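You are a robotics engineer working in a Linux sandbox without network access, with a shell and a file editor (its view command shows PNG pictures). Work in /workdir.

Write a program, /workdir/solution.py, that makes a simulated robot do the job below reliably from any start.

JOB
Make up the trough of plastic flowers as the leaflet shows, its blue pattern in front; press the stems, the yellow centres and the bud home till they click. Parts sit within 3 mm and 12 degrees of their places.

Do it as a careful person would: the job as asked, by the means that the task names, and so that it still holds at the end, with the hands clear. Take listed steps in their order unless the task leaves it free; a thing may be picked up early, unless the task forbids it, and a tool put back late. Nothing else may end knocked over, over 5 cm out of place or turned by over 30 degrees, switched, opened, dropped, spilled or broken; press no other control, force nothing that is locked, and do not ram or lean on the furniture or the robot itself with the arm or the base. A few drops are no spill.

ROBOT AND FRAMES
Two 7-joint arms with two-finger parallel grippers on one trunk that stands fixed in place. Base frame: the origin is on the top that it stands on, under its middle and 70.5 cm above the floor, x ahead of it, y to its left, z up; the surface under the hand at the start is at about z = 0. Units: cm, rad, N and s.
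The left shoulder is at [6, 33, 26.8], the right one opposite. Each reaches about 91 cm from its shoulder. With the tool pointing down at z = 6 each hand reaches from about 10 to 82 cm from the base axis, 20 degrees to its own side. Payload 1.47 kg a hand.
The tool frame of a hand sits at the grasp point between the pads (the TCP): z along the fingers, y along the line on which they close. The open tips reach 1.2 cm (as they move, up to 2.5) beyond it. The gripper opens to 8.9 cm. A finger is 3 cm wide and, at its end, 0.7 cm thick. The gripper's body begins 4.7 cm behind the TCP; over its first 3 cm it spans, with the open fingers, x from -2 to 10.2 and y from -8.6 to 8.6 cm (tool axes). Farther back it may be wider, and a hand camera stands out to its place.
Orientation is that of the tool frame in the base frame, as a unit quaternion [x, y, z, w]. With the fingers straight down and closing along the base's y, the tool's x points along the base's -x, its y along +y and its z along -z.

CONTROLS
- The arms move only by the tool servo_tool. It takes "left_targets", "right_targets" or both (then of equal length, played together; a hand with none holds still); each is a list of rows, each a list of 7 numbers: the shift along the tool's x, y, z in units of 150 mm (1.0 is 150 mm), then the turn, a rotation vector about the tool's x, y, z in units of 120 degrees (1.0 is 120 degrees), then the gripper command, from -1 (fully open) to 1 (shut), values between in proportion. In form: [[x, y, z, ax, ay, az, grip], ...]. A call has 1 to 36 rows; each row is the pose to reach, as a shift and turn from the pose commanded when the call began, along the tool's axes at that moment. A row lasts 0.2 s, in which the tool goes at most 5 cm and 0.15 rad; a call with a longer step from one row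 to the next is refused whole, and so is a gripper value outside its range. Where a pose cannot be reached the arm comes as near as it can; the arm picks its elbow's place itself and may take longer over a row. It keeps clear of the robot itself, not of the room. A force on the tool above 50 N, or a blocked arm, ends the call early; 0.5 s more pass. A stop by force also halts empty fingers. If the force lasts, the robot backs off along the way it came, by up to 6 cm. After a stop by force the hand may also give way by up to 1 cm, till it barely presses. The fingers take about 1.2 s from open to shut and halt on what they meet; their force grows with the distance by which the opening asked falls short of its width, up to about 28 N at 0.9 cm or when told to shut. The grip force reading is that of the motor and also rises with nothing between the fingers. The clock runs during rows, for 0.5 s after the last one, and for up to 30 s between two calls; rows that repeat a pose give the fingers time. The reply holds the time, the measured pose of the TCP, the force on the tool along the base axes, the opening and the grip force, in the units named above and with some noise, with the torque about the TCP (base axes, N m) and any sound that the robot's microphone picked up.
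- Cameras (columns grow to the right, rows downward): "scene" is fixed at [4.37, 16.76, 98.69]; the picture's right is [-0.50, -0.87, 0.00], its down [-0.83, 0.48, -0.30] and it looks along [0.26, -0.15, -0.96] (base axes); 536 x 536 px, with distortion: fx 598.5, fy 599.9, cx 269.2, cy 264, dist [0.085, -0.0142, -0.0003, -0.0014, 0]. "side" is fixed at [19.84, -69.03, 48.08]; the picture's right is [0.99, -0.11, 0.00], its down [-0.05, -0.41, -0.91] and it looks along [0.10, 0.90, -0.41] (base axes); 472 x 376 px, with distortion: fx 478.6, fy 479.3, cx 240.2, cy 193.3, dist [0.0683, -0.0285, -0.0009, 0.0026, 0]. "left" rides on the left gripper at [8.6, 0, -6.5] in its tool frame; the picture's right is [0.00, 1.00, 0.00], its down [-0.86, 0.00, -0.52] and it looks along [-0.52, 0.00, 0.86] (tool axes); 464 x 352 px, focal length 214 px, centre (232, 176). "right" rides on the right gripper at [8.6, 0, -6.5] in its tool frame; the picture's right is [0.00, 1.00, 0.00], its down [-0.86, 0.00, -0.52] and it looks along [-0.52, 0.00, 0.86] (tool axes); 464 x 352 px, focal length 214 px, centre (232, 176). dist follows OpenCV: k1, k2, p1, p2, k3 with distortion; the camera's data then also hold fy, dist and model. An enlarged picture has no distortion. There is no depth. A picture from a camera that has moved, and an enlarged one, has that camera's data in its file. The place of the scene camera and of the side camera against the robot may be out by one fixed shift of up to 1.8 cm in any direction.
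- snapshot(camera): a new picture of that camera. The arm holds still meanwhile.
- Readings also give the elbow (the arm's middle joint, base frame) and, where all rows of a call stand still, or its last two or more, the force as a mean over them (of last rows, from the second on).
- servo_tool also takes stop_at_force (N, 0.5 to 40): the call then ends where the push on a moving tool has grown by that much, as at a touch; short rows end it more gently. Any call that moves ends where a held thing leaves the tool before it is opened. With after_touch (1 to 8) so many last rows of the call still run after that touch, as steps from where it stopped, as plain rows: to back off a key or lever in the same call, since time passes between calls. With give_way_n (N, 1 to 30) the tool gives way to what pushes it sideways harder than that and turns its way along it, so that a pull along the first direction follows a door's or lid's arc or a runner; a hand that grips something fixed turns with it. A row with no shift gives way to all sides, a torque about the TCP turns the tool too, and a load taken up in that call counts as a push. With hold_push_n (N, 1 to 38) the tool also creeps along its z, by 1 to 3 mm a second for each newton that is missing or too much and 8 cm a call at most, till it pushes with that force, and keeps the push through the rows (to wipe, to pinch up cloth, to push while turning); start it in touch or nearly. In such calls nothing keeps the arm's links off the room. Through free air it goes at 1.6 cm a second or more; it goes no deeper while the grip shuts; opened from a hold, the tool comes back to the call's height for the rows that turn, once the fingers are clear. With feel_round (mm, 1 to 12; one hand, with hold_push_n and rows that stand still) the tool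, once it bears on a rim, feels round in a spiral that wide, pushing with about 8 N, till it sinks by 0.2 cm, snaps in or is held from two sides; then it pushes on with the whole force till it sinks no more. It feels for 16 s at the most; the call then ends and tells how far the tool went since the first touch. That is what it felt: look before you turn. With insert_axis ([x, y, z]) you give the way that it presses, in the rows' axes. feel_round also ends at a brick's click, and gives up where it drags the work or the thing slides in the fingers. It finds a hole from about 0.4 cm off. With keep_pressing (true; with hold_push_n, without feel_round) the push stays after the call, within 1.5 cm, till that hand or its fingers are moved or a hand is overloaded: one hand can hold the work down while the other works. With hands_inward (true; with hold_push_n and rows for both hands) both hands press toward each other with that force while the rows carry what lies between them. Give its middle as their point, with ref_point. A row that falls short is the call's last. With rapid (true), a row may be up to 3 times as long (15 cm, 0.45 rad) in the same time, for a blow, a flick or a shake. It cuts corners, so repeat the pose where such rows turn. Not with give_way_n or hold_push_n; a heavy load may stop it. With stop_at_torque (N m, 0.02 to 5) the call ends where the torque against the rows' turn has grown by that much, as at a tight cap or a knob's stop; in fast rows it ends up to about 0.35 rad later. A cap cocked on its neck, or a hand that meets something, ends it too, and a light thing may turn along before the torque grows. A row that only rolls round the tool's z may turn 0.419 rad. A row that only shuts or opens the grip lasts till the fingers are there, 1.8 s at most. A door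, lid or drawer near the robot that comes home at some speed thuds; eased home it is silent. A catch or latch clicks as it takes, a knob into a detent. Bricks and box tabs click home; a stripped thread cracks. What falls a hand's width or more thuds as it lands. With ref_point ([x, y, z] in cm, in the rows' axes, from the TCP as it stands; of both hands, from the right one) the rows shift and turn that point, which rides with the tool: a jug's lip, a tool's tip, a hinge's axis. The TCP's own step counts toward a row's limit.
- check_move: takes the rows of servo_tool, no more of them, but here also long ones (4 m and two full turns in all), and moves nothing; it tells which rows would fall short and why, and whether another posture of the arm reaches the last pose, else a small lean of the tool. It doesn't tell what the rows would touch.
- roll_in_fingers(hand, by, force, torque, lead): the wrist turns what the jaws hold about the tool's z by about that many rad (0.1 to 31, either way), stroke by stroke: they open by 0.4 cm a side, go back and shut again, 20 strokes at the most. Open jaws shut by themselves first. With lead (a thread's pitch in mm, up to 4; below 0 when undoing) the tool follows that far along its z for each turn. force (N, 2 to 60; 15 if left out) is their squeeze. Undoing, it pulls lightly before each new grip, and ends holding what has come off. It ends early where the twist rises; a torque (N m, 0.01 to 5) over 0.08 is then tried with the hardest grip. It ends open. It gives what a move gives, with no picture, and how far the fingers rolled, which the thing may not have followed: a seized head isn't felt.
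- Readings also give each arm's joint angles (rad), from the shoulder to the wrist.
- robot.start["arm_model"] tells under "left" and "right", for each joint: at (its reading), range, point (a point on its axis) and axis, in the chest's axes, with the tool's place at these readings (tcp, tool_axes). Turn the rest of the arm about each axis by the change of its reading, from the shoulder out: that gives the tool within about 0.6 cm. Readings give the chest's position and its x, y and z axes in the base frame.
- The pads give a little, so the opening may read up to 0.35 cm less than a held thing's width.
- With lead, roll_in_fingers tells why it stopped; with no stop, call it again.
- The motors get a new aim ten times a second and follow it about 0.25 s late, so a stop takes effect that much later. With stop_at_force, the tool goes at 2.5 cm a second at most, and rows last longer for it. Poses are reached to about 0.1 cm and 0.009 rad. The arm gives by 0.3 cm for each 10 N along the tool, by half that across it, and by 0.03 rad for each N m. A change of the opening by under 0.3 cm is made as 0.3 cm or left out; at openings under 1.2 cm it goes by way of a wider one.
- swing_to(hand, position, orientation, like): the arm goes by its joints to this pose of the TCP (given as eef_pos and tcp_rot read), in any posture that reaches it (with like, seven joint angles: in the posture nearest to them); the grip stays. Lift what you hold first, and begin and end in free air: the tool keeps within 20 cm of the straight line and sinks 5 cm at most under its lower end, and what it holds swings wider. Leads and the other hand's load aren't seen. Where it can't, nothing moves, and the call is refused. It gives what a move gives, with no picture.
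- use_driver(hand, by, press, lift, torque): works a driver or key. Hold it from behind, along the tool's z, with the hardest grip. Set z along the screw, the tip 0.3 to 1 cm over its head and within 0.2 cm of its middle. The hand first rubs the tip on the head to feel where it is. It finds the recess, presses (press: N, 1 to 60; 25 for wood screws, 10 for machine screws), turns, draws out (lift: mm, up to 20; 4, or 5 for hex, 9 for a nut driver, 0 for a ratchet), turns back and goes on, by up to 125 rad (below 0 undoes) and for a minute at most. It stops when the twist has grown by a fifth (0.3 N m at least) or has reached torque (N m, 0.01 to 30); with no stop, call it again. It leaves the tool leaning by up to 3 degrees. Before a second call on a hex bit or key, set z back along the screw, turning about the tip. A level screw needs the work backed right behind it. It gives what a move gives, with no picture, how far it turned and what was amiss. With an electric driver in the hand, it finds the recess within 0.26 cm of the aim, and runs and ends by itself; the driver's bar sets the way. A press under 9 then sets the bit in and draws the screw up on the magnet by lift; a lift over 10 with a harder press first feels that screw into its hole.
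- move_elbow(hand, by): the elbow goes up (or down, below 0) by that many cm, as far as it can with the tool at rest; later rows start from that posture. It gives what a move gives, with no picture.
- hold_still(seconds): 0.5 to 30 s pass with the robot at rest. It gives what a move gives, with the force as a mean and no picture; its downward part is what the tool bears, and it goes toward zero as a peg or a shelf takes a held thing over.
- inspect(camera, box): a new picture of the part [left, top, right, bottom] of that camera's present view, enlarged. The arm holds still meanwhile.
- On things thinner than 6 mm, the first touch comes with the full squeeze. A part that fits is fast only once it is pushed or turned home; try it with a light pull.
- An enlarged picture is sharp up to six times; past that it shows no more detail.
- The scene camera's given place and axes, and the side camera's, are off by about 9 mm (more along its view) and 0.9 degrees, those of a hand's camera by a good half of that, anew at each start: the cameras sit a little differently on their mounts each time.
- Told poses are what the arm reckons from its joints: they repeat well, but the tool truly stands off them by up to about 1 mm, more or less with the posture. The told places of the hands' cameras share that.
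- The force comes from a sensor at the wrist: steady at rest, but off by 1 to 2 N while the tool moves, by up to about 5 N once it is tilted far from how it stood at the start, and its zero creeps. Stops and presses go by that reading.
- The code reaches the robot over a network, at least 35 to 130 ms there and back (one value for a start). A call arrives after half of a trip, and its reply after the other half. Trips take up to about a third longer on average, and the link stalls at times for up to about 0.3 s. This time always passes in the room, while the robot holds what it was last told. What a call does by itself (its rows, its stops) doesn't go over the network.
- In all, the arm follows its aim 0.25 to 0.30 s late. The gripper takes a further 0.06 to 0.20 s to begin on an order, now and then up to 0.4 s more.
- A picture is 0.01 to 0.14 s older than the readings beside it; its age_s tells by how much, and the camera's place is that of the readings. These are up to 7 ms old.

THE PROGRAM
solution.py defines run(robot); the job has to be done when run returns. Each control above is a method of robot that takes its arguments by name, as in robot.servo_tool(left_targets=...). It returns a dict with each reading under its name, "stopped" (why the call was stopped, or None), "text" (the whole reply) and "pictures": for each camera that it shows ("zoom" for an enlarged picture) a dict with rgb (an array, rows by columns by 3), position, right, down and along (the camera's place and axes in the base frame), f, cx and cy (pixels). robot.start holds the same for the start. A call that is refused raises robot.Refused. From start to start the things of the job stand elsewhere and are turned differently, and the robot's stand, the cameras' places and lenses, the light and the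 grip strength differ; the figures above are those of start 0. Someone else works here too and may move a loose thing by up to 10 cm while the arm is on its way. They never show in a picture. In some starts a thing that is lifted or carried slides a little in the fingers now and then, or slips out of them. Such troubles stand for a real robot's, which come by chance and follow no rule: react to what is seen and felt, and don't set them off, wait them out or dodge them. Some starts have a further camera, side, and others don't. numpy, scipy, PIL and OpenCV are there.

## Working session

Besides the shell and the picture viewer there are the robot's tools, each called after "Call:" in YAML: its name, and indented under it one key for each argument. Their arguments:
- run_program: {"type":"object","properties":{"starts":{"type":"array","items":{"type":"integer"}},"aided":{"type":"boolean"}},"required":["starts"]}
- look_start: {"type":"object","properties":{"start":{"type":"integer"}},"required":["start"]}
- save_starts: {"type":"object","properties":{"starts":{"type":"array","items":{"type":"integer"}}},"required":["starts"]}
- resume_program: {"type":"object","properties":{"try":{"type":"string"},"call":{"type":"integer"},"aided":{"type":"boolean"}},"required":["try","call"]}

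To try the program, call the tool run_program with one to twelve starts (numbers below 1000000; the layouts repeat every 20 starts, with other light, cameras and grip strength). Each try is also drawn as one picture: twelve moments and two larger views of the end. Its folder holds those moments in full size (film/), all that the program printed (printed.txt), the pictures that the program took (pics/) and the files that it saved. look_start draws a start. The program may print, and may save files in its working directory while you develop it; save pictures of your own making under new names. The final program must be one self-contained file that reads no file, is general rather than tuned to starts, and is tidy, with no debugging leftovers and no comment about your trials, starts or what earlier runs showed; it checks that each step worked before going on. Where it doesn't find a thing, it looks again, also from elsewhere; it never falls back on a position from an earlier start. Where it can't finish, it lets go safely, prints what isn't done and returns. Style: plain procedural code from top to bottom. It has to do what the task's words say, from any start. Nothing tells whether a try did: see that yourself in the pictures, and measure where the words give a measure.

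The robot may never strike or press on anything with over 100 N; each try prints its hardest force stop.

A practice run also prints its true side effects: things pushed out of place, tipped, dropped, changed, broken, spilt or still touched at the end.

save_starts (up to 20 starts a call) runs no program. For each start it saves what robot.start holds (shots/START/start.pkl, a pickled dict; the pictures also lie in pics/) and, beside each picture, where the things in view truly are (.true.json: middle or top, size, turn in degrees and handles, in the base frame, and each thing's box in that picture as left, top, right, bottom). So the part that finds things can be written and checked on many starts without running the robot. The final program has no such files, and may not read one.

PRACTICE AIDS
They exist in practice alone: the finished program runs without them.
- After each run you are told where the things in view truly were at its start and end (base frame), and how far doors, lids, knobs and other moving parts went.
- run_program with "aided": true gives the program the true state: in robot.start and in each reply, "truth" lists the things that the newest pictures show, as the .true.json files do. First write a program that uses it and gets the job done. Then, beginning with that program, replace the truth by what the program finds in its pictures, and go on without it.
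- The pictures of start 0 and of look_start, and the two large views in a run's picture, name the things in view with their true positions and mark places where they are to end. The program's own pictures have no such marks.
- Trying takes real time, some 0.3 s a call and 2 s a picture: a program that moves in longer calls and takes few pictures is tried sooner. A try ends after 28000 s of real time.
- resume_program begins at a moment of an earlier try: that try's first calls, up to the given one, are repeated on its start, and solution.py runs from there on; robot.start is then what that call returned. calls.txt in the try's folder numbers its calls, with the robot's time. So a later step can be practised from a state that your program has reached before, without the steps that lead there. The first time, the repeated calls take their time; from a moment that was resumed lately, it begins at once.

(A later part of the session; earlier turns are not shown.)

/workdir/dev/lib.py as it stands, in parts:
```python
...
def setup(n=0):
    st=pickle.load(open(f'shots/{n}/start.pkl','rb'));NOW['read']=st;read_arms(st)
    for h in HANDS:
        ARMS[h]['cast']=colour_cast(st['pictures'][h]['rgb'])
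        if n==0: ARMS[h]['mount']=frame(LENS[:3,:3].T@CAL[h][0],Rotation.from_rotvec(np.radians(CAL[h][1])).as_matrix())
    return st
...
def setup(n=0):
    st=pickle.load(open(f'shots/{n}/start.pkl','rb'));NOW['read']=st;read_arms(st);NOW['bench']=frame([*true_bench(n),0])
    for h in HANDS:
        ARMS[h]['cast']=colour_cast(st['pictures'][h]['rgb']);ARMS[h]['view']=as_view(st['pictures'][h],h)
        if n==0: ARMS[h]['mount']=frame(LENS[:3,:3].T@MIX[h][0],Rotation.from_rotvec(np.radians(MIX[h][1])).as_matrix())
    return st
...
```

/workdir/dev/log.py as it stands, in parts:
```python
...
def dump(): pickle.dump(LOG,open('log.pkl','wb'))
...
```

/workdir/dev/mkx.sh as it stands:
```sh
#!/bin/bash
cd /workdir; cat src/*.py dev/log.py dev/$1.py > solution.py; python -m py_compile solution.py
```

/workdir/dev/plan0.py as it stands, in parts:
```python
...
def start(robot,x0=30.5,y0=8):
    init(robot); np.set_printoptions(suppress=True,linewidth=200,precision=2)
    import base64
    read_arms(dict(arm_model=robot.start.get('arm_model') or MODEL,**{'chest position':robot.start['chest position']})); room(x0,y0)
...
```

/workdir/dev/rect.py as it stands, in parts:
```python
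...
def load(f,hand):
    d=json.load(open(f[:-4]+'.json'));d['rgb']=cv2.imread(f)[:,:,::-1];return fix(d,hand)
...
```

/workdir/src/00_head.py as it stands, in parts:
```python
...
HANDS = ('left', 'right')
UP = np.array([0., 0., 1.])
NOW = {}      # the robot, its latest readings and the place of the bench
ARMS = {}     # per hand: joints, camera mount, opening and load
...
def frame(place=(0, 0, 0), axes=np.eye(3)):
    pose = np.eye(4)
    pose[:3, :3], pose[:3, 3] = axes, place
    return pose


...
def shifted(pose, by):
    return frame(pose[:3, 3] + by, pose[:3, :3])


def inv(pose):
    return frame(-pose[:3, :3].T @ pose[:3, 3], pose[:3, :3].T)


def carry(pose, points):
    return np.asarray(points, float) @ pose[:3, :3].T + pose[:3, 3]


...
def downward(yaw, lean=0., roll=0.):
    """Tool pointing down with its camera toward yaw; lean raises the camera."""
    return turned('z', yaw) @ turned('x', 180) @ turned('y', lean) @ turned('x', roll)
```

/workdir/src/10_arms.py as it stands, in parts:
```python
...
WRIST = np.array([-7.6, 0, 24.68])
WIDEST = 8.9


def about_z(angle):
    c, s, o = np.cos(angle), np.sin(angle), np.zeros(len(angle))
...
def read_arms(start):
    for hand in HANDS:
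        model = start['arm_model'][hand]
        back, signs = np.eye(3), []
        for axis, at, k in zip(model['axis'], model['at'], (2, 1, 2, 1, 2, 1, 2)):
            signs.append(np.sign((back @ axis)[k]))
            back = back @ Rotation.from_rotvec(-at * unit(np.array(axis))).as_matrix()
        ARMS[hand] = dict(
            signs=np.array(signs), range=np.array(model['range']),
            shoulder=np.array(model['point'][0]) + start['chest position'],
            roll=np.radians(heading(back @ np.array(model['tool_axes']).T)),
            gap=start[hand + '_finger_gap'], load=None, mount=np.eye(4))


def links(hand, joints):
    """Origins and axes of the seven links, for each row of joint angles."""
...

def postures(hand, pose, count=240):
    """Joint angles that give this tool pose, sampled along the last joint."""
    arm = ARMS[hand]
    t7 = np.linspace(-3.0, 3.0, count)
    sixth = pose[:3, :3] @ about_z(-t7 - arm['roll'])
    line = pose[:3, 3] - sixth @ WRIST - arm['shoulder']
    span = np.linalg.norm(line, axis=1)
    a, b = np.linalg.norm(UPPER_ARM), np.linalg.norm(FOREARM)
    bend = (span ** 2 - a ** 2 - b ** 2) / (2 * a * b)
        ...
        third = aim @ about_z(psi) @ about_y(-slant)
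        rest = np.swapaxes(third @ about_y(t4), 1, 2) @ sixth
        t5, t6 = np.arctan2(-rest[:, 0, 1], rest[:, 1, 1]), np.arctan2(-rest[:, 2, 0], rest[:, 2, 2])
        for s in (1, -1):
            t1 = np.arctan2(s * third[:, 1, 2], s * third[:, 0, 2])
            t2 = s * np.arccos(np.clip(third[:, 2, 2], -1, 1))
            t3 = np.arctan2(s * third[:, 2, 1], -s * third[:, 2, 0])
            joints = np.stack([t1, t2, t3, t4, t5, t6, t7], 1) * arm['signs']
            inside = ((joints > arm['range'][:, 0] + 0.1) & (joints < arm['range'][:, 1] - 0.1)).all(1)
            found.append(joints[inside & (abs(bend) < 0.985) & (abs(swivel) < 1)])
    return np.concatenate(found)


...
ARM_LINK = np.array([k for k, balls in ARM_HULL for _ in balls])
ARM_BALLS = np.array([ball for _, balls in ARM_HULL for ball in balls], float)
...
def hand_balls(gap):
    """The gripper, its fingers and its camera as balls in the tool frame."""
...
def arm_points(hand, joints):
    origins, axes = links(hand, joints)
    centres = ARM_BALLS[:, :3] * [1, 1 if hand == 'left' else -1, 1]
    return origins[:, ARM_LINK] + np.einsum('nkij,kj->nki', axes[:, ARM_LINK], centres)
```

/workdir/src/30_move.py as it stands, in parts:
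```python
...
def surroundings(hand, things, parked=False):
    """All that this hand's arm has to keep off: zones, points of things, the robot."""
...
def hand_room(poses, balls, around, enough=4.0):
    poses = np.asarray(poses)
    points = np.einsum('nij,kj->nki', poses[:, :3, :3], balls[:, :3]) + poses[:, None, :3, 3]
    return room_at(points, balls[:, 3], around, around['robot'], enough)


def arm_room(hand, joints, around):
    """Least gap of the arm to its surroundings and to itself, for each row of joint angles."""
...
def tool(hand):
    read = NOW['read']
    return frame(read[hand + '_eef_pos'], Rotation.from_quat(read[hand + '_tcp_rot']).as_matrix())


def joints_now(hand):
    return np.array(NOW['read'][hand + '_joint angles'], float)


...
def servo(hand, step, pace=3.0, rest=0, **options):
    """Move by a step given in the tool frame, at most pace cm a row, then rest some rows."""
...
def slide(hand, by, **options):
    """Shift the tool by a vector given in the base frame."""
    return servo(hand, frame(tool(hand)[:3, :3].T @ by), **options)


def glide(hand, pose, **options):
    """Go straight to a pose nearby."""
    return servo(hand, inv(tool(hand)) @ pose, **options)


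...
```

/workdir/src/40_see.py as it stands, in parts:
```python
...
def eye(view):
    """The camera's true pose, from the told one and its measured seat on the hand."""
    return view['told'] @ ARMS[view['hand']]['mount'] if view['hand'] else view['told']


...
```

```bash
cd /workdir; python - <<'E'
import re
p='src/10_arms.py';s=open(p).read()
s=s.replace('''WIDEST = 8.9
''','''WIDEST = 8.9
# The joints are kept to this range, in which the elbow is up and the wrist is not flipped.
NATURAL = np.array([[-2.3, 2.3], [-1.3, 1.8], [-1.5, 1.5], [0.2, 2.95], [-2.0, 2.0], [-0.9, 2.9], [-2.95, 2.95]])
''')
s=s.replace('''            inside = ((joints > arm['range'][:, 0] + 0.1) & (joints < arm['range'][:, 1] - 0.1)).all(1)
            found.append(joints[inside & (abs(bend) < 0.985) & (abs(swivel) < 1)])
    return np.concatenate(found)
''','''            found.append(joints[natural(joints) & (abs(bend) < 0.985) & (abs(swivel) < 1)])
    return np.concatenate(found)


def led(hand, joints, poses):
    """The postures that the arm takes up as its tool is led through poses close together: it turns its joints the least."""
    found = []
    for pose in poses:
        for _ in range(3):
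            origins, axes = (part[0] for part in links(hand, joints))
            hinges = axes[range(7), :, HINGES] * ARMS[hand]['signs'][:, None]
            miss = np.r_[pose[:3, 3] - origins[6], Rotation.from_matrix(pose[:3, :3] @ axes[6].T).as_rotvec()]
            joints = joints + np.linalg.pinv(np.c_[np.cross(hinges, origins[6] - origins), hinges].T) @ miss
        found.append(joints)
    return np.array(found)
''')
s=s.replace('''def postures(hand''','''def natural(joints):
    return ((joints > NATURAL[:, 0]) & (joints < NATURAL[:, 1])).all(-1)


def postures(hand''')
s=s.replace("(2, 1, 2, 1, 2, 1, 2))","HINGES)").replace("WIDEST = 8.9\n","HINGES = (2, 1, 2, 1, 2, 1, 2)\nWIDEST = 8.9\n")
open(p,'w').write(s)
E
cat > dev/t15.py <<'E'
def run(robot):
    NOW.update(robot=robot, read=robot.start, settled=True, clicks=0, chance=np.random.default_rng(0),unknown=[],bench=frame([30.5,8,0]))
    read_arms(robot.start);rng=np.random.default_rng(int(robot.start['left_eef_pos'][0]*1000));D=[]
    for h in HANDS: slide(h,14*UP)
    glide('right',shifted(tool('right'),[-5,-28,0]))
    def probe(h,n,base):
      q=joints_now(h);P0=tool(h);k=0
      while k<n:
        a=np.radians(rng.uniform(-100,30) if base[1]>0 else rng.uniform(0,100));u=np.array([np.cos(a),np.sin(a),0]);z=rng.choice([2,2,2,5,15,25,35]);lean=rng.choice([0,0,0,15,-15,30,-30,45,-45]);yaw=rng.uniform(0,360)
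        R=downward(yaw,lean);path=[shifted(R,np.r_[base,z]+u*r) for r in np.arange(30,5,-0.75)]
        turn=Rotation.from_matrix((inv(P0)@path[0])[:3,:3]).as_rotvec()
        pre=[shifted(P0@frame(axes=Rotation.from_rotvec(turn*s).as_matrix()),(path[0]-P0)[:3,3]*s) for s in np.linspace(0,1,31)[1:]]
        Q=led(h,q,pre+path)
        if not natural(Q[:36]).all(): continue
        k+=1;S=[inv(P0)@P for P in path]
        rows=[[*(s[:3,3]/15),*(Rotation.from_matrix(s[:3,:3]).as_rotvec()/np.radians(120)),0] for s in S]
        try: t=robot.check_move(**{h+'_targets':np.array(rows).tolist()})['text']
        except robot.Refused as e: t='REF'+str(e)
        D.append(dict(h=h,q0=q,path=path,Q=Q[30:],text=t,other=joints_now(HANDS[h=='left']),yaw=yaw,lean=lean,z=z,a=np.degrees(a)))
    ARMS['left']['gap']=4.45;servo('left',np.eye(4))
    probe('left',150,[6,33])
    glide('left',shifted(tool('left'),[-10,38,5]))
    ARMS['right']['gap']=4.45;glide('right',shifted(tool('right'),[0,42,-10]))
    probe('right',50,[6,33])
    pickle.dump(D,open('D.pkl','wb'));print(D[0]['text'][:600])
E
dev/mkx.sh t15
```

```text
(no output)
```

Call:
run_program:
  starts: [20,21]
  aided: true

```text
start 20: the program ran to its end; ended at 48 s after 206 calls; force stops 0; side effects: none; picture: runs/026_start20/film.png
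truly, at the start (base frame, cm): white flower trough middle [30.5, 8.0, 4.2], turned -90.0 degrees; leaf pair middle [26.8, 32.0, 1.7], turned -34.0 degrees; green calyx middle [17.7, 18.4, 0.6], turned -109.0 degrees; large red petal cup middle [19.7, -15.1, 2.0], turned 63.0 degrees; small red petal cup middle [17.5, -5.8, 1.1], turned -162.0 degrees; leaf pair middle [33.5, 30.5, 1.7], turned -90.0 degrees; green calyx middle [38.6, 14.6, 1.4], turned 44.0 degrees; large pink petal cup middle [33.5, -14.8, 2.0], turned -90.0 degrees; small pink petal cup middle [36.1, -8.1, 1.8], turned -5.0 degrees; leaf pair middle [42.5, 30.5, 1.7], turned -90.0 degrees; green calyx middle [44.1, 20.6, 1.4], turned -63.0 degrees; large orange petal cup middle [43.4, -17.5, 2.0], turned 9.0 degrees; small orange petal cup middle [44.3, -4.6, 1.8], turned 23.0 degrees; short green stem middle [44.0, 10.5, 6.7], turned 0.0 degrees; yellow flower centre middle [16.3, 27.9, 0.8], turned -163.0 degrees; long green stem middle [44.0, 5.5, 9.7], turned 0.0 degrees
truly, at the end (base frame, cm): white flower trough middle [30.5, 8.0, 4.2], turned -90.0 degrees; leaf pair middle [26.8, 32.0, 1.7], turned -34.0 degrees; green calyx middle [17.7, 18.4, 0.6], turned -109.0 degrees; large red petal cup middle [19.7, -15.1, 2.0], turned 63.0 degrees; small red petal cup middle [17.5, -5.8, 1.1], turned -162.0 degrees; leaf pair middle [33.5, 30.5, 1.7], turned -90.0 degrees; green calyx middle [38.6, 14.6, 1.4], turned 44.0 degrees; large pink petal cup middle [33.5, -14.8, 2.0], turned -90.0 degrees; small pink petal cup middle [36.1, -8.1, 1.8], turned -5.0 degrees; leaf pair middle [42.5, 30.5, 1.7], turned -90.0 degrees; green calyx middle [44.1, 20.6, 1.4], turned -63.0 degrees; large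 orange petal cup middle [43.4, -17.5, 2.0], turned 9.0 degrees; small orange petal cup middle [44.3, -4.6, 1.8], turned 23.0 degrees; short green stem middle [44.0, 10.5, 6.7], turned 0.0 degrees; yellow flower centre middle [16.3, 27.9, 0.8], turned -163.0 degrees; long green stem middle [44.0, 5.5, 9.7], turned 0.0 degrees
left hand would fall short: row 26, 27, 28, 29, 30, 31, 32, 33, 34 (row 26: joint 4 at its end (1 is at the shoulder); short by 0.8 cm and 0.0 rad; no clear posture reaches the last pose from here)

start 21: the program ran to its end; ended at 50 s after 206 calls; force stops 0; side effects: none; picture: runs/026_start21/film.png
truly, at the start (base frame, cm): white flower trough middle [30.5, 18.0, 4.2], turned -90.0 degrees; leaf pair middle [23.2, 41.5, 1.7], turned 87.0 degrees; green calyx middle [29.0, 35.6, 1.4], turned -172.0 degrees; large red petal cup middle [19.1, -7.0, 2.0], turned 88.0 degrees; small red petal cup middle [17.5, 6.2, 1.1], turned 43.0 degrees; leaf pair middle [33.5, 40.5, 1.7], turned -90.0 degrees; green calyx middle [38.6, 30.3, 1.4], turned -101.0 degrees; large pink petal cup middle [30.5, -5.4, 2.0], turned -4.0 degrees; small pink petal cup middle [39.2, 13.2, 1.8], turned 83.0 degrees; leaf pair middle [42.5, 40.5, 1.7], turned -90.0 degrees; green calyx middle [44.5, 33.0, 1.4], turned -90.0 degrees; large orange petal cup middle [42.5, -4.8, 2.0], turned -90.0 degrees; small orange petal cup middle [44.5, 2.8, 1.8], turned -90.0 degrees; short green stem middle [44.0, 20.5, 6.7], turned 0.0 degrees; yellow flower centre middle [16.8, 36.7, 0.8], turned -177.0 degrees; long green stem middle [44.0, 15.5, 9.7], turned 0.0 degrees
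truly, at the end (base frame, cm): white flower trough middle [30.5, 18.0, 4.2], turned -90.0 degrees; leaf pair middle [23.2, 41.5, 1.7], turned 87.0 degrees; green calyx middle [29.0, 35.6, 1.4], turned -172.0 degrees; large red petal cup middle [19.1, -7.0, 2.0], turned 88.0 degrees; small red petal cup middle [17.5, 6.2, 1.1], turned 43.0 degrees; leaf pair middle [33.5, 40.5, 1.7], turned -90.0 degrees; green calyx middle [38.6, 30.3, 1.4], turned -101.0 degrees; large pink petal cup middle [30.5, -5.4, 2.0], turned -4.0 degrees; small pink petal cup middle [39.2, 13.2, 1.8], turned 83.0 degrees; leaf pair middle [42.5, 40.5, 1.7], turned -90.0 degrees; green calyx middle [44.5, 33.0, 1.4], turned -90.0 degrees; large orange petal cup middle [42.5, -4.8, 2.0], turned -90.0 degrees; small orange petal cup middle [44.5, 2.8, 1.8], turned -90.0 degrees; short green stem middle [44.0, 20.5, 6.7], turned 0.0 degrees; yellow flower centre middle [16.8, 36.7, 0.8], turned -177.0 degrees; long green stem middle [44.0, 15.5, 9.7], turned 0.0 degrees
left hand would fall short: row 18, 19, 20, 21, 22, 23, 24, 25, 26, 27, 28, 29, 30, 31, 32, 33, 34 (row 18: the arm would meet the robot's body; short by 0.8 cm and 0.0 rad; no clear posture reaches the last pose from here)
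```

```bash
cd /workdir; cat > dev/r9.py <<'E'
exec(open('/workdir/dev/lib.py').read())
import re,collections
setup(0);NOW.update(unknown=[],bench=frame([30.5,8,0]))
R=[];C=collections.Counter()
for n in(20,21):
  for d in pickle.load(open(f'runs/026_start{n}/D.pkl','rb')):
    m=re.search(r'\(row (\d+): ([^;]*);',d['text']);why=m.group(2)[:30] if m else d['text'][:40];C[d['h'],why]+=1
    if not m: continue
    k=int(m.group(1))-1;q=d['Q'][k];h=d['h'];P=d['path'][k]
    b=hand_balls(4.5);hp=carry(P,b[:,:3]);ap=arm_points(h,q)[0]
    pts=np.vstack([np.c_[hp,b[:,3]],np.c_[ap,ARM_BALLS[:,3]][ARM_LINK>=4]]);tag=['hand']*len(b)+[f'L{x}' for x in ARM_LINK[ARM_LINK>=4]]
    rr=np.hypot(pts[:,0]-6,pts[:,1]-33)-pts[:,3];ok=pts[:,2]<27;j=np.where(ok,rr,99).argmin()
    post=np.linalg.norm(np.maximum(abs(pts[:,:3]-[.25,0,0])-[8.25,6,110],0),axis=1)-pts[:,3]
    A=dict(zones=[],things=cKDTree([[0,0,-99]]),sketch=cKDTree([[0,0,-99]]),robot=np.zeros((0,4)),others=0)
    R.append((h,why,d['z'],d['lean'],round(d['yaw']-d['a']-180)%360,round(np.hypot(P[0,3]-6,P[1,3]-33),1),tag[j],rr[j].round(1),pts[j,2].round(0),arm_room(h,q[None],A)[0].round(1),post.min().round(1),q.round(2)))
print(C)
for r in sorted(R,key=lambda r:(r[0],r[1],r[2],r[7]))[::3]:
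    if 'body' in r[1] or 'other' in r[1] or 'itself' in r[1]: print(r[0][0],r[1][-8:],*r[2:])
E
python dev/r9.py
```

```text
Counter({('left', "the arm would meet the robot's"): 203, ('left', 'every row is in reach'): 74, ('right', "the arm would meet the robot's"): 47, ('right', 'the arm would meet the other a'): 46, ('left', 'joint 4 at its end (1 is at th'): 14, ('left', 'joint 2, 4 at its end (1 is at'): 5, ('right', 'the arm is stretched'): 5, ('left', 'joint 4, 7 at its end (1 is at'): 4, ('right', 'every row is in reach'): 2})
r  other a 2 0 102 14.3 hand 7.4 7.0 4.0 1.0 [ 1.1   0.57  0.37  1.96 -0.32  0.67 -2.16]
r  other a 2 0 54 13.5 hand 8.0 7.0 4.0 -0.9 [ 1.21  0.55  0.28  1.96 -0.24  0.66 -1.28]
r  other a 2 0 123 14.2 hand 8.5 7.0 4.0 1.5 [ 1.06  0.58  0.41  1.95 -0.36  0.68 -2.5 ]
r  other a 2 15 115 17.2 hand 10.2 6.0 4.0 3.8 [ 0.98  0.62  0.46  1.87 -0.15  0.93 -2.45]
r  other a 5 30 221 16.5 L5 5.5 26.0 4.0 -4.8 [ 1.91  0.68 -0.54  1.85 -0.33  0.51  1.49]
r  other a 15 30 50 10.5 hand 6.1 26.0 4.0 -0.1 [ 1.01  0.29  0.42  2.03  0.57  0.71 -1.6 ]
r  other a 15 30 226 15.8 hand 6.8 26.0 4.0 -4.5 [ 1.46  0.39  0.04  1.85 -0.7   0.88  1.74]
r  other a 15 0 47 15.8 hand 9.3 22.0 4.0 -0.9 [ 1.05  0.29  0.41  1.93 -0.14  0.95 -1.35]
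r  other a 15 30 243 21.0 hand 13.5 26.0 4.0 0.1 [ 1.56  0.56 -0.32  1.76  0.13  0.34  0.14]
r  other a 15 -30 350 28.5 hand 15.3 17.0 4.0 3.7 [ 1.27  0.66  0.05  1.37 -0.54  1.33 -1.05]
r  other a 25 0 316 10.5 hand 7.6 23.0 4.0 -4.2 [ 1.28  0.3   0.29  1.61 -0.09  1.25  0.5 ]
r  other a 25 15 207 12.0 hand 9.3 26.0 4.0 -4.8 [ 1.73  0.57 -0.38  1.28 -0.04  1.21  1.15]
r  other a 25 45 83 15.0 hand 10.2 27.0 4.0 4.9 [ 0.83  0.28  0.45  1.79  0.65  1.37 -2.04]
r  other a 25 15 231 19.5 hand 16.2 26.0 4.0 0.2 [ 1.49  0.51 -0.24  1.37 -0.02  1.04  0.54]
r  other a 25 45 172 24.0 hand 19.9 27.0 4.0 -0.6 [ 1.07  0.6   0.65  1.33 -0.15  2.09 -2.85]
r  other a 35 0 346 18.8 hand 20.3 36.0 4.0 3.3 [ 1.18  0.49  0.17  1.03 -0.08  1.62 -1.08]
```

```bash
cd /workdir; sed -i "s/if 'body' in r\[1\] or 'other' in r\[1\] or 'itself' in r\[1\]: print(r\[0\]\[0\],r\[1\]\[-8:\],\*r\[2:\])/if 'robot' in r[1]: print(r[0][0],*r[2:])/" dev/r9.py; python dev/r9.py | tail -n +2
```

```text
l 2 0 304 17.2 L4 2.2 27.0 -6.6 6.3 [ 0.63 -0.77  1.    3.22  1.08  0.72  1.59]
l 2 -45 295 15.8 L4 3.7 23.0 -4.0 23.1 [-0.5  -0.22 -0.15  3.15  0.95  0.86  0.27]
l 2 -15 287 21.0 L4 4.3 26.0 -4.5 6.5 [ 0.4  -0.46  0.78  3.1   1.16  0.62  0.85]
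l 2 -30 268 15.0 L4 4.9 26.0 -3.5 5.0 [ 0.4  -0.47  0.76  3.12  0.99  0.98  0.24]
l 2 0 21 17.2 L4 5.2 27.0 -1.8 26.2 [ 0.03 -0.73 -0.93  3.23 -1.02  0.68 -2.24]
l 2 -45 152 9.0 hand 5.6 1.0 4.0 6.5 [ 1.08 -0.02 -0.08  2.92 -0.16  1.03 -0.05]
l 2 -45 153 9.0 hand 5.6 1.0 4.0 25.7 [-0.58 -0.02  0.38  2.92 -0.14  1.02 -0.06]
l 2 -45 184 8.2 hand 6.0 1.0 4.0 27.3 [-0.66 -0.02  0.15  2.92  0.02  1.03  0.  ]
l 2 -45 61 15.7 L4 6.1 24.0 -1.2 4.9 [ 1.04 -0.26  0.24  3.19 -0.97  0.83 -0.3 ]
l 2 -30 224 9.8 hand 6.2 1.0 1.2 11.7 [ 0.8  -0.39 -0.19  3.14  0.14  0.88  0.25]
l 2 30 52 10.5 hand 6.3 13.0 1.2 18.1 [ 0.59 -0.46 -0.7   3.14 -0.12  0.86 -2.64]
l 2 -45 133 10.5 hand 6.7 1.0 4.0 25.7 [ 0.57 -0.02 -0.62  2.92 -0.3   1.02 -0.08]
l 2 -45 264 12.8 hand 7.0 5.0 2.4 7.2 [ 0.94 -0.09 -0.21  3.01  0.56  0.95  0.19]
l 2 30 305 11.2 hand 7.2 13.0 -1.6 14.5 [-0.23 -0.45  0.74  3.13  0.1   0.84  2.6 ]
l 2 30 72 12.8 hand 7.5 5.0 0.9 21.2 [ 0.2  -0.52 -0.91  3.16 -0.15  0.78 -2.39]
l 2 -45 90 14.2 hand 7.8 5.0 3.3 11.7 [ 0.82 -0.09 -0.14  3.01 -0.69  0.96 -0.19]
l 2 -15 108 14.2 hand 8.2 7.0 -2.1 23.1 [ 0.24 -0.67 -0.47  3.25 -0.77  0.8  -0.5 ]
l 2 -15 91 30.0 L4 18.3 27.0 4.0 -5.3 [ 1.16 -0.03  0.58  2.8  -0.57  0.46 -0.93]
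l 2 -45 95 30.0 hand 23.6 5.0 4.0 -5.3 [ 1.1   0.39  0.89  2.52 -1.05  1.22 -0.21]
l 2 -15 149 30.0 hand 26.2 12.0 4.0 -5.3 [ 1.15  0.07  0.43  2.65 -0.24  0.68 -0.28]
l 5 15 28 13.5 hand 5.8 14.0 0.6 20.8 [ 0.46 -0.84 -0.68  3.17 -0.48  1.02 -2.48]
l 5 -45 288 15.8 L4 6.5 25.0 -1.4 27.5 [-0.74 -0.41 -0.27  3.14  0.66  0.98  0.47]
l 5 -15 109 12.8 hand 6.9 10.0 -2.8 20.9 [ 0.35 -1.07 -0.37  3.29 -0.59  1.15 -0.58]
l 5 -15 104 13.5 hand 7.2 10.0 -2.7 22.6 [ 0.22 -1.04 -0.43  3.28 -0.66  1.12 -0.63]
l 5 45 102 15.0 hand 7.7 8.0 1.2 13.5 [ 0.61 -0.46 -0.75  3.12  0.35  0.93 -2.54]
l 5 -45 255 12.7 hand 7.8 8.0 3.3 20.5 [-0.43 -0.22  0.15  2.97  0.49  1.13  0.21]
l 5 0 357 19.5 hand 8.3 12.0 -3.3 12.0 [-0.01 -0.84  0.87  3.15  0.87  0.84  2.55]
l 5 0 17 24.0 hand 13.4 12.0 -2.3 9.3 [-0.3  -0.63  1.01  2.99  0.86  0.72  2.85]
l 5 -45 284 30.0 L4 15.3 25.0 2.9 -1.8 [0.4  0.03 0.73 2.73 1.03 0.91 0.49]
l 5 30 28 30.0 hand 24.1 16.0 4.0 -3.8 [ 1.54  0.16 -0.13  2.42  0.23  1.07 -2.94]
l 15 -15 183 9.0 hand 5.0 25.0 0.2 18.3 [-0.41 -1.32  0.01  3.07  0.01  1.65  0.02]
l 15 30 326 10.5 hand 5.1 26.0 -1.5 12.4 [-0.32 -0.98  0.57  2.93  0.17  1.57  2.5 ]
l 15 -45 100 10.5 hand 5.3 18.0 2.7 13.5 [ 0.79 -0.74 -0.12  2.95 -0.38  1.67 -0.32]
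l 15 0 342 15.8 hand 5.5 22.0 0.2 13.0 [-0.64 -1.35  0.29  3.09  0.28  1.4   2.56]
l 15 0 209 11.2 hand 5.6 24.0 -0.3 9.4 [ 1.04 -1.71  0.24  3.15  0.24  1.7   0.24]
l 15 -45 256 10.5 hand 5.7 18.0 1.6 18.0 [-0.35 -0.71  0.13  2.93  0.37  1.66  0.29]
l 15 0 295 12.0 hand 5.8 20.0 0.8 13.6 [-0.52 -1.63  0.16  3.15  0.16  1.63  1.83]
l 15 0 243 12.0 hand 5.9 20.0 0.4 16.5 [ 0.15 -1.65  0.25  3.14  0.25  1.65  0.83]
l 15 45 47 9.8 hand 6.0 14.0 -0.1 16.8 [ 0.76 -0.69 -0.64  2.86 -0.03  1.59 -2.61]
l 15 15 30 13.5 hand 6.1 24.0 -0.2 25.9 [ 0.08 -1.31 -0.7   2.96 -0.46  1.59 -2.17]
l 15 -45 284 13.5 hand 6.1 18.0 2.2 21.8 [-1.02 -0.96 -0.36  3.07  0.3   1.52  0.82]
l 15 15 312 11.2 hand 6.1 24.0 -0.9 5.5 [ 0.73 -1.61  0.76  3.02  0.51  1.76  1.81]
l 15 0 83 13.5 hand 6.5 20.0 1.6 20.2 [ 0.25 -1.55 -0.35  3.12 -0.35  1.57 -1.33]
l 15 15 56 11.2 hand 6.6 19.0 -1.0 13.6 [ 0.81 -1.35 -0.32  3.07 -0.11  1.57 -2.22]
l 15 -30 188 9.0 hand 6.7 14.0 2.6 11.7 [ 0.89 -0.88 -0.09  2.94 -0.01  1.6   0.11]
l 15 -30 146 10.5 hand 7.1 14.0 3.5 23.4 [ 0.42 -0.89 -0.34  2.92 -0.3   1.62 -0.01]
l 15 15 16 17.3 hand 8.6 24.0 -4.1 2.1 [ 0.05 -1.26  0.89  2.82  0.7   1.69  2.59]
l 25 45 42 9.0 hand 5.3 24.0 0.1 26.1 [ 0.22 -1.05 -0.76  2.66 -0.04  1.93 -2.22]
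l 25 0 165 7.5 hand 5.8 26.0 -2.5 18.7 [-0.25 -1.62 -0.03  2.84 -0.04  1.93 -0.15]
l 25 -30 28 16.5 hand 6.1 27.0 -0.6 10.1 [ 1.32 -1.77  0.13  3.02 -0.3   1.58 -2.21]
l 25 -15 190 8.2 hand 6.3 23.0 -1.2 18.6 [-0.23 -1.27  0.06  2.76  0.06  1.91 -0.  ]
l 25 0 129 9.8 hand 6.7 26.0 -0.2 17.9 [ 0.48 -1.53 -0.1   2.83 -0.1   1.84 -0.66]
l 25 30 57 10.5 hand 6.9 24.0 1.1 21.7 [ 0.32 -1.24 -0.57  2.73 -0.07  1.84 -2.  ]
l 25 0 219 9.8 hand 7.0 26.0 -0.3 19.0 [-0.13 -1.53  0.07  2.83  0.07  1.83  0.52]
l 25 0 196 9.0 hand 7.1 26.0 -1.0 16.6 [-0.4  -1.56 -0.03  2.84 -0.03  1.86  0.36]
l 25 0 116 10.5 hand 7.3 24.0 0.5 8.3 [ 1.07 -1.49  0.03  2.83  0.03  1.8  -1.18]
l 25 -30 75 12.7 hand 7.6 27.0 2.3 17.1 [ 0.53 -1.25 -0.01  2.82 -0.42  1.91 -0.92]
l 25 15 74 11.3 hand 7.7 24.0 1.4 21.4 [ 0.19 -1.47 -0.42  2.79 -0.16  1.8  -1.57]
l 25 0 182 9.0 hand 7.8 26.0 -1.2 8.9 [ 0.94 -1.57  0.09  2.83  0.1   1.87 -0.21]
l 25 30 221 12.8 hand 7.9 27.0 -0.0 13.7 [ 0.32 -1.85  0.37  2.98 -0.08  1.72  0.96]
l 25 15 215 11.3 hand 8.3 26.0 -0.2 11.6 [ 0.73 -1.79  0.22  2.91  0.12  1.78  0.43]
l 25 0 317 11.2 hand 8.3 23.0 -3.2 10.2 [ 0.33 -1.62  0.34  2.79  0.37  1.95  1.58]
l 25 0 111 12.0 hand 8.6 24.0 2.0 24.8 [ 0.15 -1.47 -0.22  2.81 -0.22  1.79 -0.78]
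l 25 0 67 12.0 hand 8.7 24.0 0.5 8.2 [ 1.35 -1.42  0.03  2.82  0.03  1.73 -2.03]
l 25 -15 274 12.8 hand 9.1 26.0 2.4 15.8 [-0.73 -1.34 -0.11  2.82  0.15  1.72  1.34]
l 25 0 348 12.0 hand 10.2 23.0 -2.6 13.3 [-0.27 -1.51  0.28  2.8   0.29  1.83  2.36]
l 25 0 2 12.8 hand 11.4 23.0 -2.5 10.2 [-0.8  -1.41  0.18  2.81  0.19  1.74  2.84]
l 35 45 54 15.8 hand 14.6 35.0 -0.0 -3.7 [-0.23 -1.08  0.83  2.18  0.32  2.51  2.57]
r 2 -45 28 21.0 L5 4.6 19.0 4.0 1.3 [ 1.63  1.07 -0.45  1.39 -0.66  0.08 -1.86]
r 2 45 346 8.2 hand 4.7 13.0 4.0 -4.8 [ 1.47  0.58 -0.01  2.01  2.02  0.37 -2.4 ]
r 2 45 17 9.0 hand 5.4 13.0 4.0 12.4 [ 0.84  0.91  0.49  1.57  0.53  0.89 -2.04]
r 2 45 51 9.7 hand 6.0 1.0 4.0 9.9 [ 0.88  0.8   0.45  1.74  0.62  0.87 -2.15]
r 2 15 332 14.3 hand 6.5 11.0 4.0 4.1 [ 1.33  0.84 -0.06  1.46  0.41  0.8  -1.5 ]
r 2 0 258 13.5 hand 6.6 7.0 4.0 -3.9 [ 1.46  0.53  0.02  1.97 -0.02  0.64  1.34]
r 2 -15 265 14.2 hand 7.5 7.0 4.0 -0.8 [ 1.45  0.62 -0.09  1.8   0.34  0.9   0.76]
r 2 45 84 13.5 hand 7.7 5.0 4.0 11.7 [ 1.13  1.47  0.46  0.39  0.01  1.96 -2.45]
r 2 0 270 15.0 hand 8.0 7.0 4.0 -1.0 [ 1.55  0.74 -0.24  1.62  0.23  0.81  0.1 ]
r 2 -15 82 30.0 hand 22.8 6.0 4.0 -5.3 [ 1.35  0.15  0.3   2.57 -0.58  0.57 -0.84]
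r 5 0 288 12.0 hand 5.4 10.0 4.0 -3.5 [ 1.47  0.53 -0.01  1.86  0.01  0.75  0.62]
r 5 0 69 12.0 hand 5.5 10.0 4.0 -2.8 [ 1.2   0.51  0.37  1.94 -0.27  0.74 -1.18]
r 5 45 9 10.5 hand 6.9 16.0 4.0 6.4 [ 1.18  0.65  0.04  1.79  1.07  0.89 -2.19]
r 5 -30 230 11.3 hand 7.6 4.0 4.0 7.5 [ 1.32  1.16 -0.14  0.77  0.48  1.62  0.69]
r 5 -45 298 30.0 L5 21.5 22.0 4.0 -1.2 [ 1.34  0.4  -0.09  2.16  0.56  1.28  0.38]
```

```bash
cd /workdir; cat > dev/r9.py <<'E'
exec(open('/workdir/dev/lib.py').read())
import re,collections
setup(0);NOW.update(unknown=[],bench=frame([130.5,8,0]));NATURAL[3,1]=3.05
R=[];C=collections.Counter()
for n in(20,21):
  for d in pickle.load(open(f'runs/026_start{n}/D.pkl','rb')):
    m=re.search(r'\(row (\d+): ([^;]*);',d['text']);why=m.group(2)[:30] if m else d['text'][:40]
    h=d['h'];NOW['read']=dict(NOW['read']);NOW['read'][HANDS[h=='left']+'_joint angles']=d['other'];A=surroundings(h,[])
    ar=arm_room(h,d['Q'],A);hr=hand_room(d['path'],hand_balls(4.5),dict(A,zones=A['zones'][-1:]));ok=natural(d['Q'])&(ar>.5)&(hr>.1)
    mine=np.argmin(ok) if not ok.all() else len(ok)
    k=int(m.group(1))-1 if m else len(ok);C[np.clip(k-mine,-4,4)]+=1
    if k<=mine and k<len(ok):
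        q=d['Q'][k];P=d['path'][k];b=hand_balls(4.5);hp=carry(P,b[:,:3]);rr=np.hypot(hp[:,0]-6,hp[:,1]-33)-b[:,3];j=rr.argmin()
        print(h[0],why[-10:],k-mine,d['z'],d['lean'],round(d['yaw']-d['a']-180)%360,'r',round(np.hypot(P[0,3]-6,P[1,3]-33),1),'ar',ar[k].round(1),'hr',hr[k].round(1),b[j].round(0),hp[j,2].round(0),q.round(2))
print(sorted(C.items()))
E
python dev/r9.py
```

```text
l he robot's 0 25 -15 112 r 10.5 ar 0.7 hr 2.6 [-1.  5. -4.  1.] 29.0 [ 1.17 -1.32  0.16  2.79 -0.07  1.81 -1.02]
l he robot's -4 5 -45 213 r 11.2 ar 4.0 hr 2.2 [-1. -3.  2.  0.] 4.0 [ 0.89 -0.13 -0.49  2.86  0.13  1.16  0.15]
l he robot's 0 2 -15 183 r 30.0 ar -5.3 hr -4.0 [-4.  0. -9.  2.] 12.0 [ 1.12  0.09  0.45  2.63 -0.04  0.7   0.08]
l he robot's -4 25 45 88 r 12.8 ar 2.9 hr 4.0 [ 0.  6. -5.  1.] 28.0 [ 0.27 -1.17 -0.68  2.79  0.12  1.73 -1.9 ]
l he robot's -1 15 -45 100 r 10.5 ar 2.7 hr 0.5 [-1.  5. -4.  1.] 18.0 [ 0.79 -0.74 -0.12  2.95 -0.38  1.67 -0.32]
l he robot's -1 2 -45 133 r 10.5 ar 4.0 hr 0.3 [-1.  3.  2.  0.] 1.0 [ 0.57 -0.02 -0.62  2.92 -0.3   1.02 -0.08]
l he robot's 0 15 0 193 r 30.0 ar -5.3 hr -4.0 [-4.  0. -9.  2.] 24.0 [ 1.03 -0.58  0.58  2.72  0.37  0.95 -0.08]
l he robot's 0 2 -15 91 r 30.0 ar -5.3 hr -4.0 [-0.  6. -5.  1.] 7.0 [ 1.16 -0.03  0.58  2.8  -0.57  0.46 -0.93]
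l he robot's -1 2 -45 128 r 10.5 ar 4.0 hr 0.3 [-1.  3.  2.  0.] 1.0 [ 0.91 -0.03 -0.24  2.93 -0.33  1.01 -0.1 ]
l he robot's -3 25 -30 75 r 12.7 ar 2.3 hr 3.9 [ 0.  6. -5.  1.] 29.0 [ 0.53 -1.25 -0.01  2.82 -0.42  1.91 -0.92]
l he robot's -3 15 -30 188 r 9.0 ar 2.6 hr 1.8 [-1. -3.  2.  0.] 14.0 [ 0.89 -0.88 -0.09  2.94 -0.01  1.6   0.11]
l he robot's 0 2 -15 89 r 30.0 ar -5.3 hr -2.5 [-0.  6. -5.  1.] 7.0 [ 1.09 -0.03  0.31  2.81 -0.61  0.45 -0.95]
l he robot's 0 2 -45 124 r 30.0 ar -6.0 hr -4.0 [-1.  5. -4.  1.] 5.0 [ 1.26  0.44  0.57  2.31 -0.68  1.28 -0.13]
l he robot's 0 15 -15 135 r 10.5 ar 1.1 hr 2.1 [-1.  5. -4.  1.] 19.0 [ 0.29 -1.32 -0.23  3.06 -0.3   1.66 -0.26]
l he robot's -1 25 30 57 r 10.5 ar 1.1 hr 2.5 [ 9.  0. -7.  2.] 36.0 [ 0.32 -1.24 -0.57  2.73 -0.07  1.84 -2.  ]
l he robot's 0 2 -15 245 r 30.0 ar -5.3 hr -4.0 [-0. -6. -5.  1.] 7.0 [1.08 0.02 0.53 2.73 0.41 0.57 0.68]
l he robot's 0 5 30 28 r 30.0 ar -3.8 hr -3.5 [ 9.  0. -7.  2.] 16.0 [ 1.54  0.16 -0.13  2.42  0.23  1.07 -2.94]
l he robot's 0 25 45 42 r 9.0 ar 0.1 hr 1.3 [1. 3. 2. 0.] 24.0 [ 0.22 -1.05 -0.76  2.66 -0.04  1.93 -2.22]
l he robot's 0 2 -15 149 r 30.0 ar -5.3 hr -4.0 [-4.  0. -9.  2.] 12.0 [ 1.15  0.07  0.43  2.65 -0.24  0.68 -0.28]
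l he robot's -3 15 -30 146 r 10.5 ar 3.5 hr 2.3 [-1.  3.  2.  0.] 14.0 [ 0.42 -0.89 -0.34  2.92 -0.3   1.62 -0.01]
l he robot's 0 2 15 74 r 30.0 ar -4.9 hr -4.0 [ 0.  6. -5.  1.] 7.0 [ 1.61  0.   -0.09  2.75  0.49  0.54 -2.39]
l he robot's 0 15 45 47 r 9.8 ar -0.1 hr 1.3 [1. 3. 2. 0.] 14.0 [ 0.76 -0.69 -0.64  2.86 -0.03  1.59 -2.61]
l he robot's 0 25 -15 39 r 30.0 ar -3.8 hr -4.0 [ 9.  0. -7.  2.] 29.0 [ 1.58 -0.81  0.23  2.69 -0.    1.05 -2.42]
l he robot's 0 25 -15 122 r 9.8 ar 0.0 hr 1.8 [-1.  5. -4.  1.] 29.0 [ 1.05 -1.31  0.11  2.79 -0.08  1.84 -0.81]
l he robot's -4 5 45 76 r 12.8 ar 3.4 hr 2.7 [ 1.  5. -4.  1.] 8.0 [ 0.43 -0.42 -1.06  3.    0.07  1.03 -2.58]
l he robot's 0 2 -45 95 r 30.0 ar -5.3 hr -4.0 [-0.  6. -5.  1.] 5.0 [ 1.1   0.39  0.89  2.52 -1.05  1.22 -0.21]
l he robot's -3 15 -45 136 r 10.5 ar 4.0 hr 2.0 [-1.  3.  2.  0.] 14.0 [ 0.83 -0.54 -0.22  2.82 -0.26  1.63 -0.12]
l he robot's -3 2 -45 90 r 14.2 ar 3.3 hr 2.6 [-0.  6. -5.  1.] 5.0 [ 0.82 -0.09 -0.14  3.01 -0.69  0.96 -0.19]
l he robot's -5 5 -45 174 r 10.5 ar 4.0 hr 2.5 [-1.  3.  2.  0.] 4.0 [ 0.81 -0.12 -0.52  2.85 -0.09  1.18  0.04]
l he robot's 0 25 -15 96 r 12.0 ar 2.1 hr 3.9 [-0.  6. -5.  1.] 30.0 [ 0.34 -1.32 -0.14  2.79 -0.32  1.86 -0.8 ]
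r he robot's 0 2 15 273 r 30.0 ar -5.3 hr -4.0 [ 0. -6. -5.  1.] 7.0 [ 0.95  0.15  0.63  2.61 -0.77  0.51  2.17]
r he robot's 0 2 -45 31 r 30.0 ar -6.0 hr -2.2 [  0.   2. -13.   4.] 11.0 [ 1.56  0.61  0.21  1.92 -0.31  1.41 -0.09]
r he robot's 0 5 15 149 r 30.0 ar -5.3 hr -4.0 [ -4.   0. -11.   2.] 15.0 [ 1.43  0.13  0.2   2.45  0.22  0.77 -2.56]
r  stretched 0 2 -15 7 r 30.0 ar -5.5 hr 4.0 [ 9.  0. -7.  2.] 6.0 [ 1.33  1.02 -0.15  1.16 -0.07  0.8  -2.21]
r he robot's 0 2 -15 20 r 30.0 ar -5.3 hr -4.0 [ 9.  0. -7.  2.] 6.0 [ 1.38  0.23  0.2   2.42 -0.2   0.75 -0.2 ]
r he robot's 0 2 -15 82 r 30.0 ar -5.3 hr -4.0 [ 0.  6. -5.  1.] 6.0 [ 1.35  0.15  0.3   2.57 -0.58  0.57 -0.84]
l he robot's -2 2 -45 270 r 13.5 ar 0.9 hr 2.0 [-0. -6. -5.  1.] 5.0 [ 0.06 -0.12  0.52  3.02  0.72  0.99  0.14]
l he robot's 0 25 45 308 r 9.8 ar 0.3 hr 1.9 [ 1. -3.  2.  0.] 24.0 [-0.22 -0.95  0.65  2.67 -0.04  1.89  2.3 ]
l he robot's 0 2 -45 225 r 9.8 ar 4.0 hr -0.5 [-1. -3.  2.  0.] 1.0 [-0.74 -0.03 -0.1   2.93  0.26  1.01  0.09]
l he robot's -2 2 -45 253 r 11.2 ar 3.1 hr 1.0 [-1. -5. -4.  1.] 5.0 [-0.69 -0.08 -0.12  3.    0.46  0.98  0.15]
l he robot's 0 5 -45 284 r 30.0 ar 2.9 hr -1.8 [ 0. -6. -5.  1.] 8.0 [0.4  0.03 0.73 2.73 1.03 0.91 0.49]
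l he robot's -5 5 -45 255 r 12.7 ar 3.3 hr 2.8 [-1. -5. -4.  1.] 8.0 [-0.43 -0.22  0.15  2.97  0.49  1.13  0.21]
l he robot's 0 5 -45 272 r 14.2 ar 1.8 hr 2.6 [-0. -6. -5.  1.] 8.0 [-0.79 -0.3  -0.3   3.05  0.52  1.04  0.38]
l he robot's -2 2 -45 272 r 14.2 ar 1.1 hr 2.5 [-0. -6. -5.  1.] 5.0 [-0.36 -0.1   0.13  3.02  0.71  0.95  0.19]
l he robot's 0 2 -45 184 r 8.2 ar 4.0 hr -0.4 [-1. -3.  2.  0.] 1.0 [-0.66 -0.02  0.15  2.92  0.02  1.03  0.  ]
l he robot's -3 2 -45 254 r 12.0 ar 2.0 hr 1.7 [-1. -5. -4.  1.] 5.0 [ 0.02 -0.08  0.56  2.98  0.54  1.    0.12]
l he robot's 0 15 -30 270 r 12.7 ar 1.3 hr 1.2 [-0. -6. -5.  1.] 19.0 [-0.4  -1.12  0.04  3.06  0.39  1.6   0.7 ]
l he robot's -4 2 -45 267 r 14.3 ar 2.0 hr 2.8 [-0. -6. -5.  1.] 5.0 [-0.34 -0.08  0.17  3.    0.67  0.96  0.18]
l he robot's 0 5 -45 275 r 30.0 ar 1.7 hr -2.3 [-0. -6. -5.  1.] 8.0 [0.42 0.11 0.77 2.66 0.85 0.94 0.51]
l he robot's -2 15 -45 256 r 10.5 ar 1.6 hr 0.8 [-1. -5. -4.  1.] 18.0 [-0.35 -0.71  0.13  2.93  0.37  1.66  0.29]
r he robot's 0 2 0 170 r 30.0 ar -5.3 hr -4.0 [-4.  0. -9.  2.] 11.0 [ 1.03  0.15  0.63  2.62 -0.23  0.41 -2.51]
r he other a 0 25 -15 68 r 20.2 ar 0.4 hr 0.1 [ 0.  6. -5.  1.] 29.0 [ 0.91  0.23  0.45  1.78 -0.33  0.98 -2.28]
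r he robot's 0 2 45 17 r 9.0 ar 3.2 hr -0.4 [ 9.  0. -7.  2.] 13.0 [ 0.84  0.91  0.49  1.57  0.53  0.89 -2.04]
r he robot's 0 25 45 4 r 30.0 ar -2.7 hr -4.0 [ 9.  0. -7.  2.] 36.0 [ 1.13 -1.04  0.74  2.94  1.1   0.46 -0.57]
r he robot's 0 2 45 51 r 9.7 ar 2.2 hr -0.5 [1. 3. 2. 0.] 1.0 [ 0.88  0.8   0.45  1.74  0.62  0.87 -2.15]
r he robot's 0 2 45 3 r 8.2 ar 3.1 hr -0.4 [ 9.  0. -7.  2.] 13.0 [ 0.84  0.9   0.51  1.61  0.58  0.77 -1.99]
r  stretched -10 2 15 338 r 30.0 ar 3.1 hr 4.0 [ 9.  0. -7.  2.] 11.0 [ 0.88  0.92  0.27  1.33  0.01  0.94 -1.7 ]
r he robot's 0 5 -45 298 r 30.0 ar 0.7 hr -1.2 [  0.  -2. -13.   4.] 14.0 [ 1.34  0.4  -0.09  2.16  0.56  1.28  0.38]
[(np.int64(-4), 7), (np.int64(-3), 6), (np.int64(-2), 4), (np.int64(-1), 4), (np.int64(0), 48), (np.int64(1), 18), (np.int64(2), 12), (np.int64(3), 20), (np.int64(4), 281)]
```

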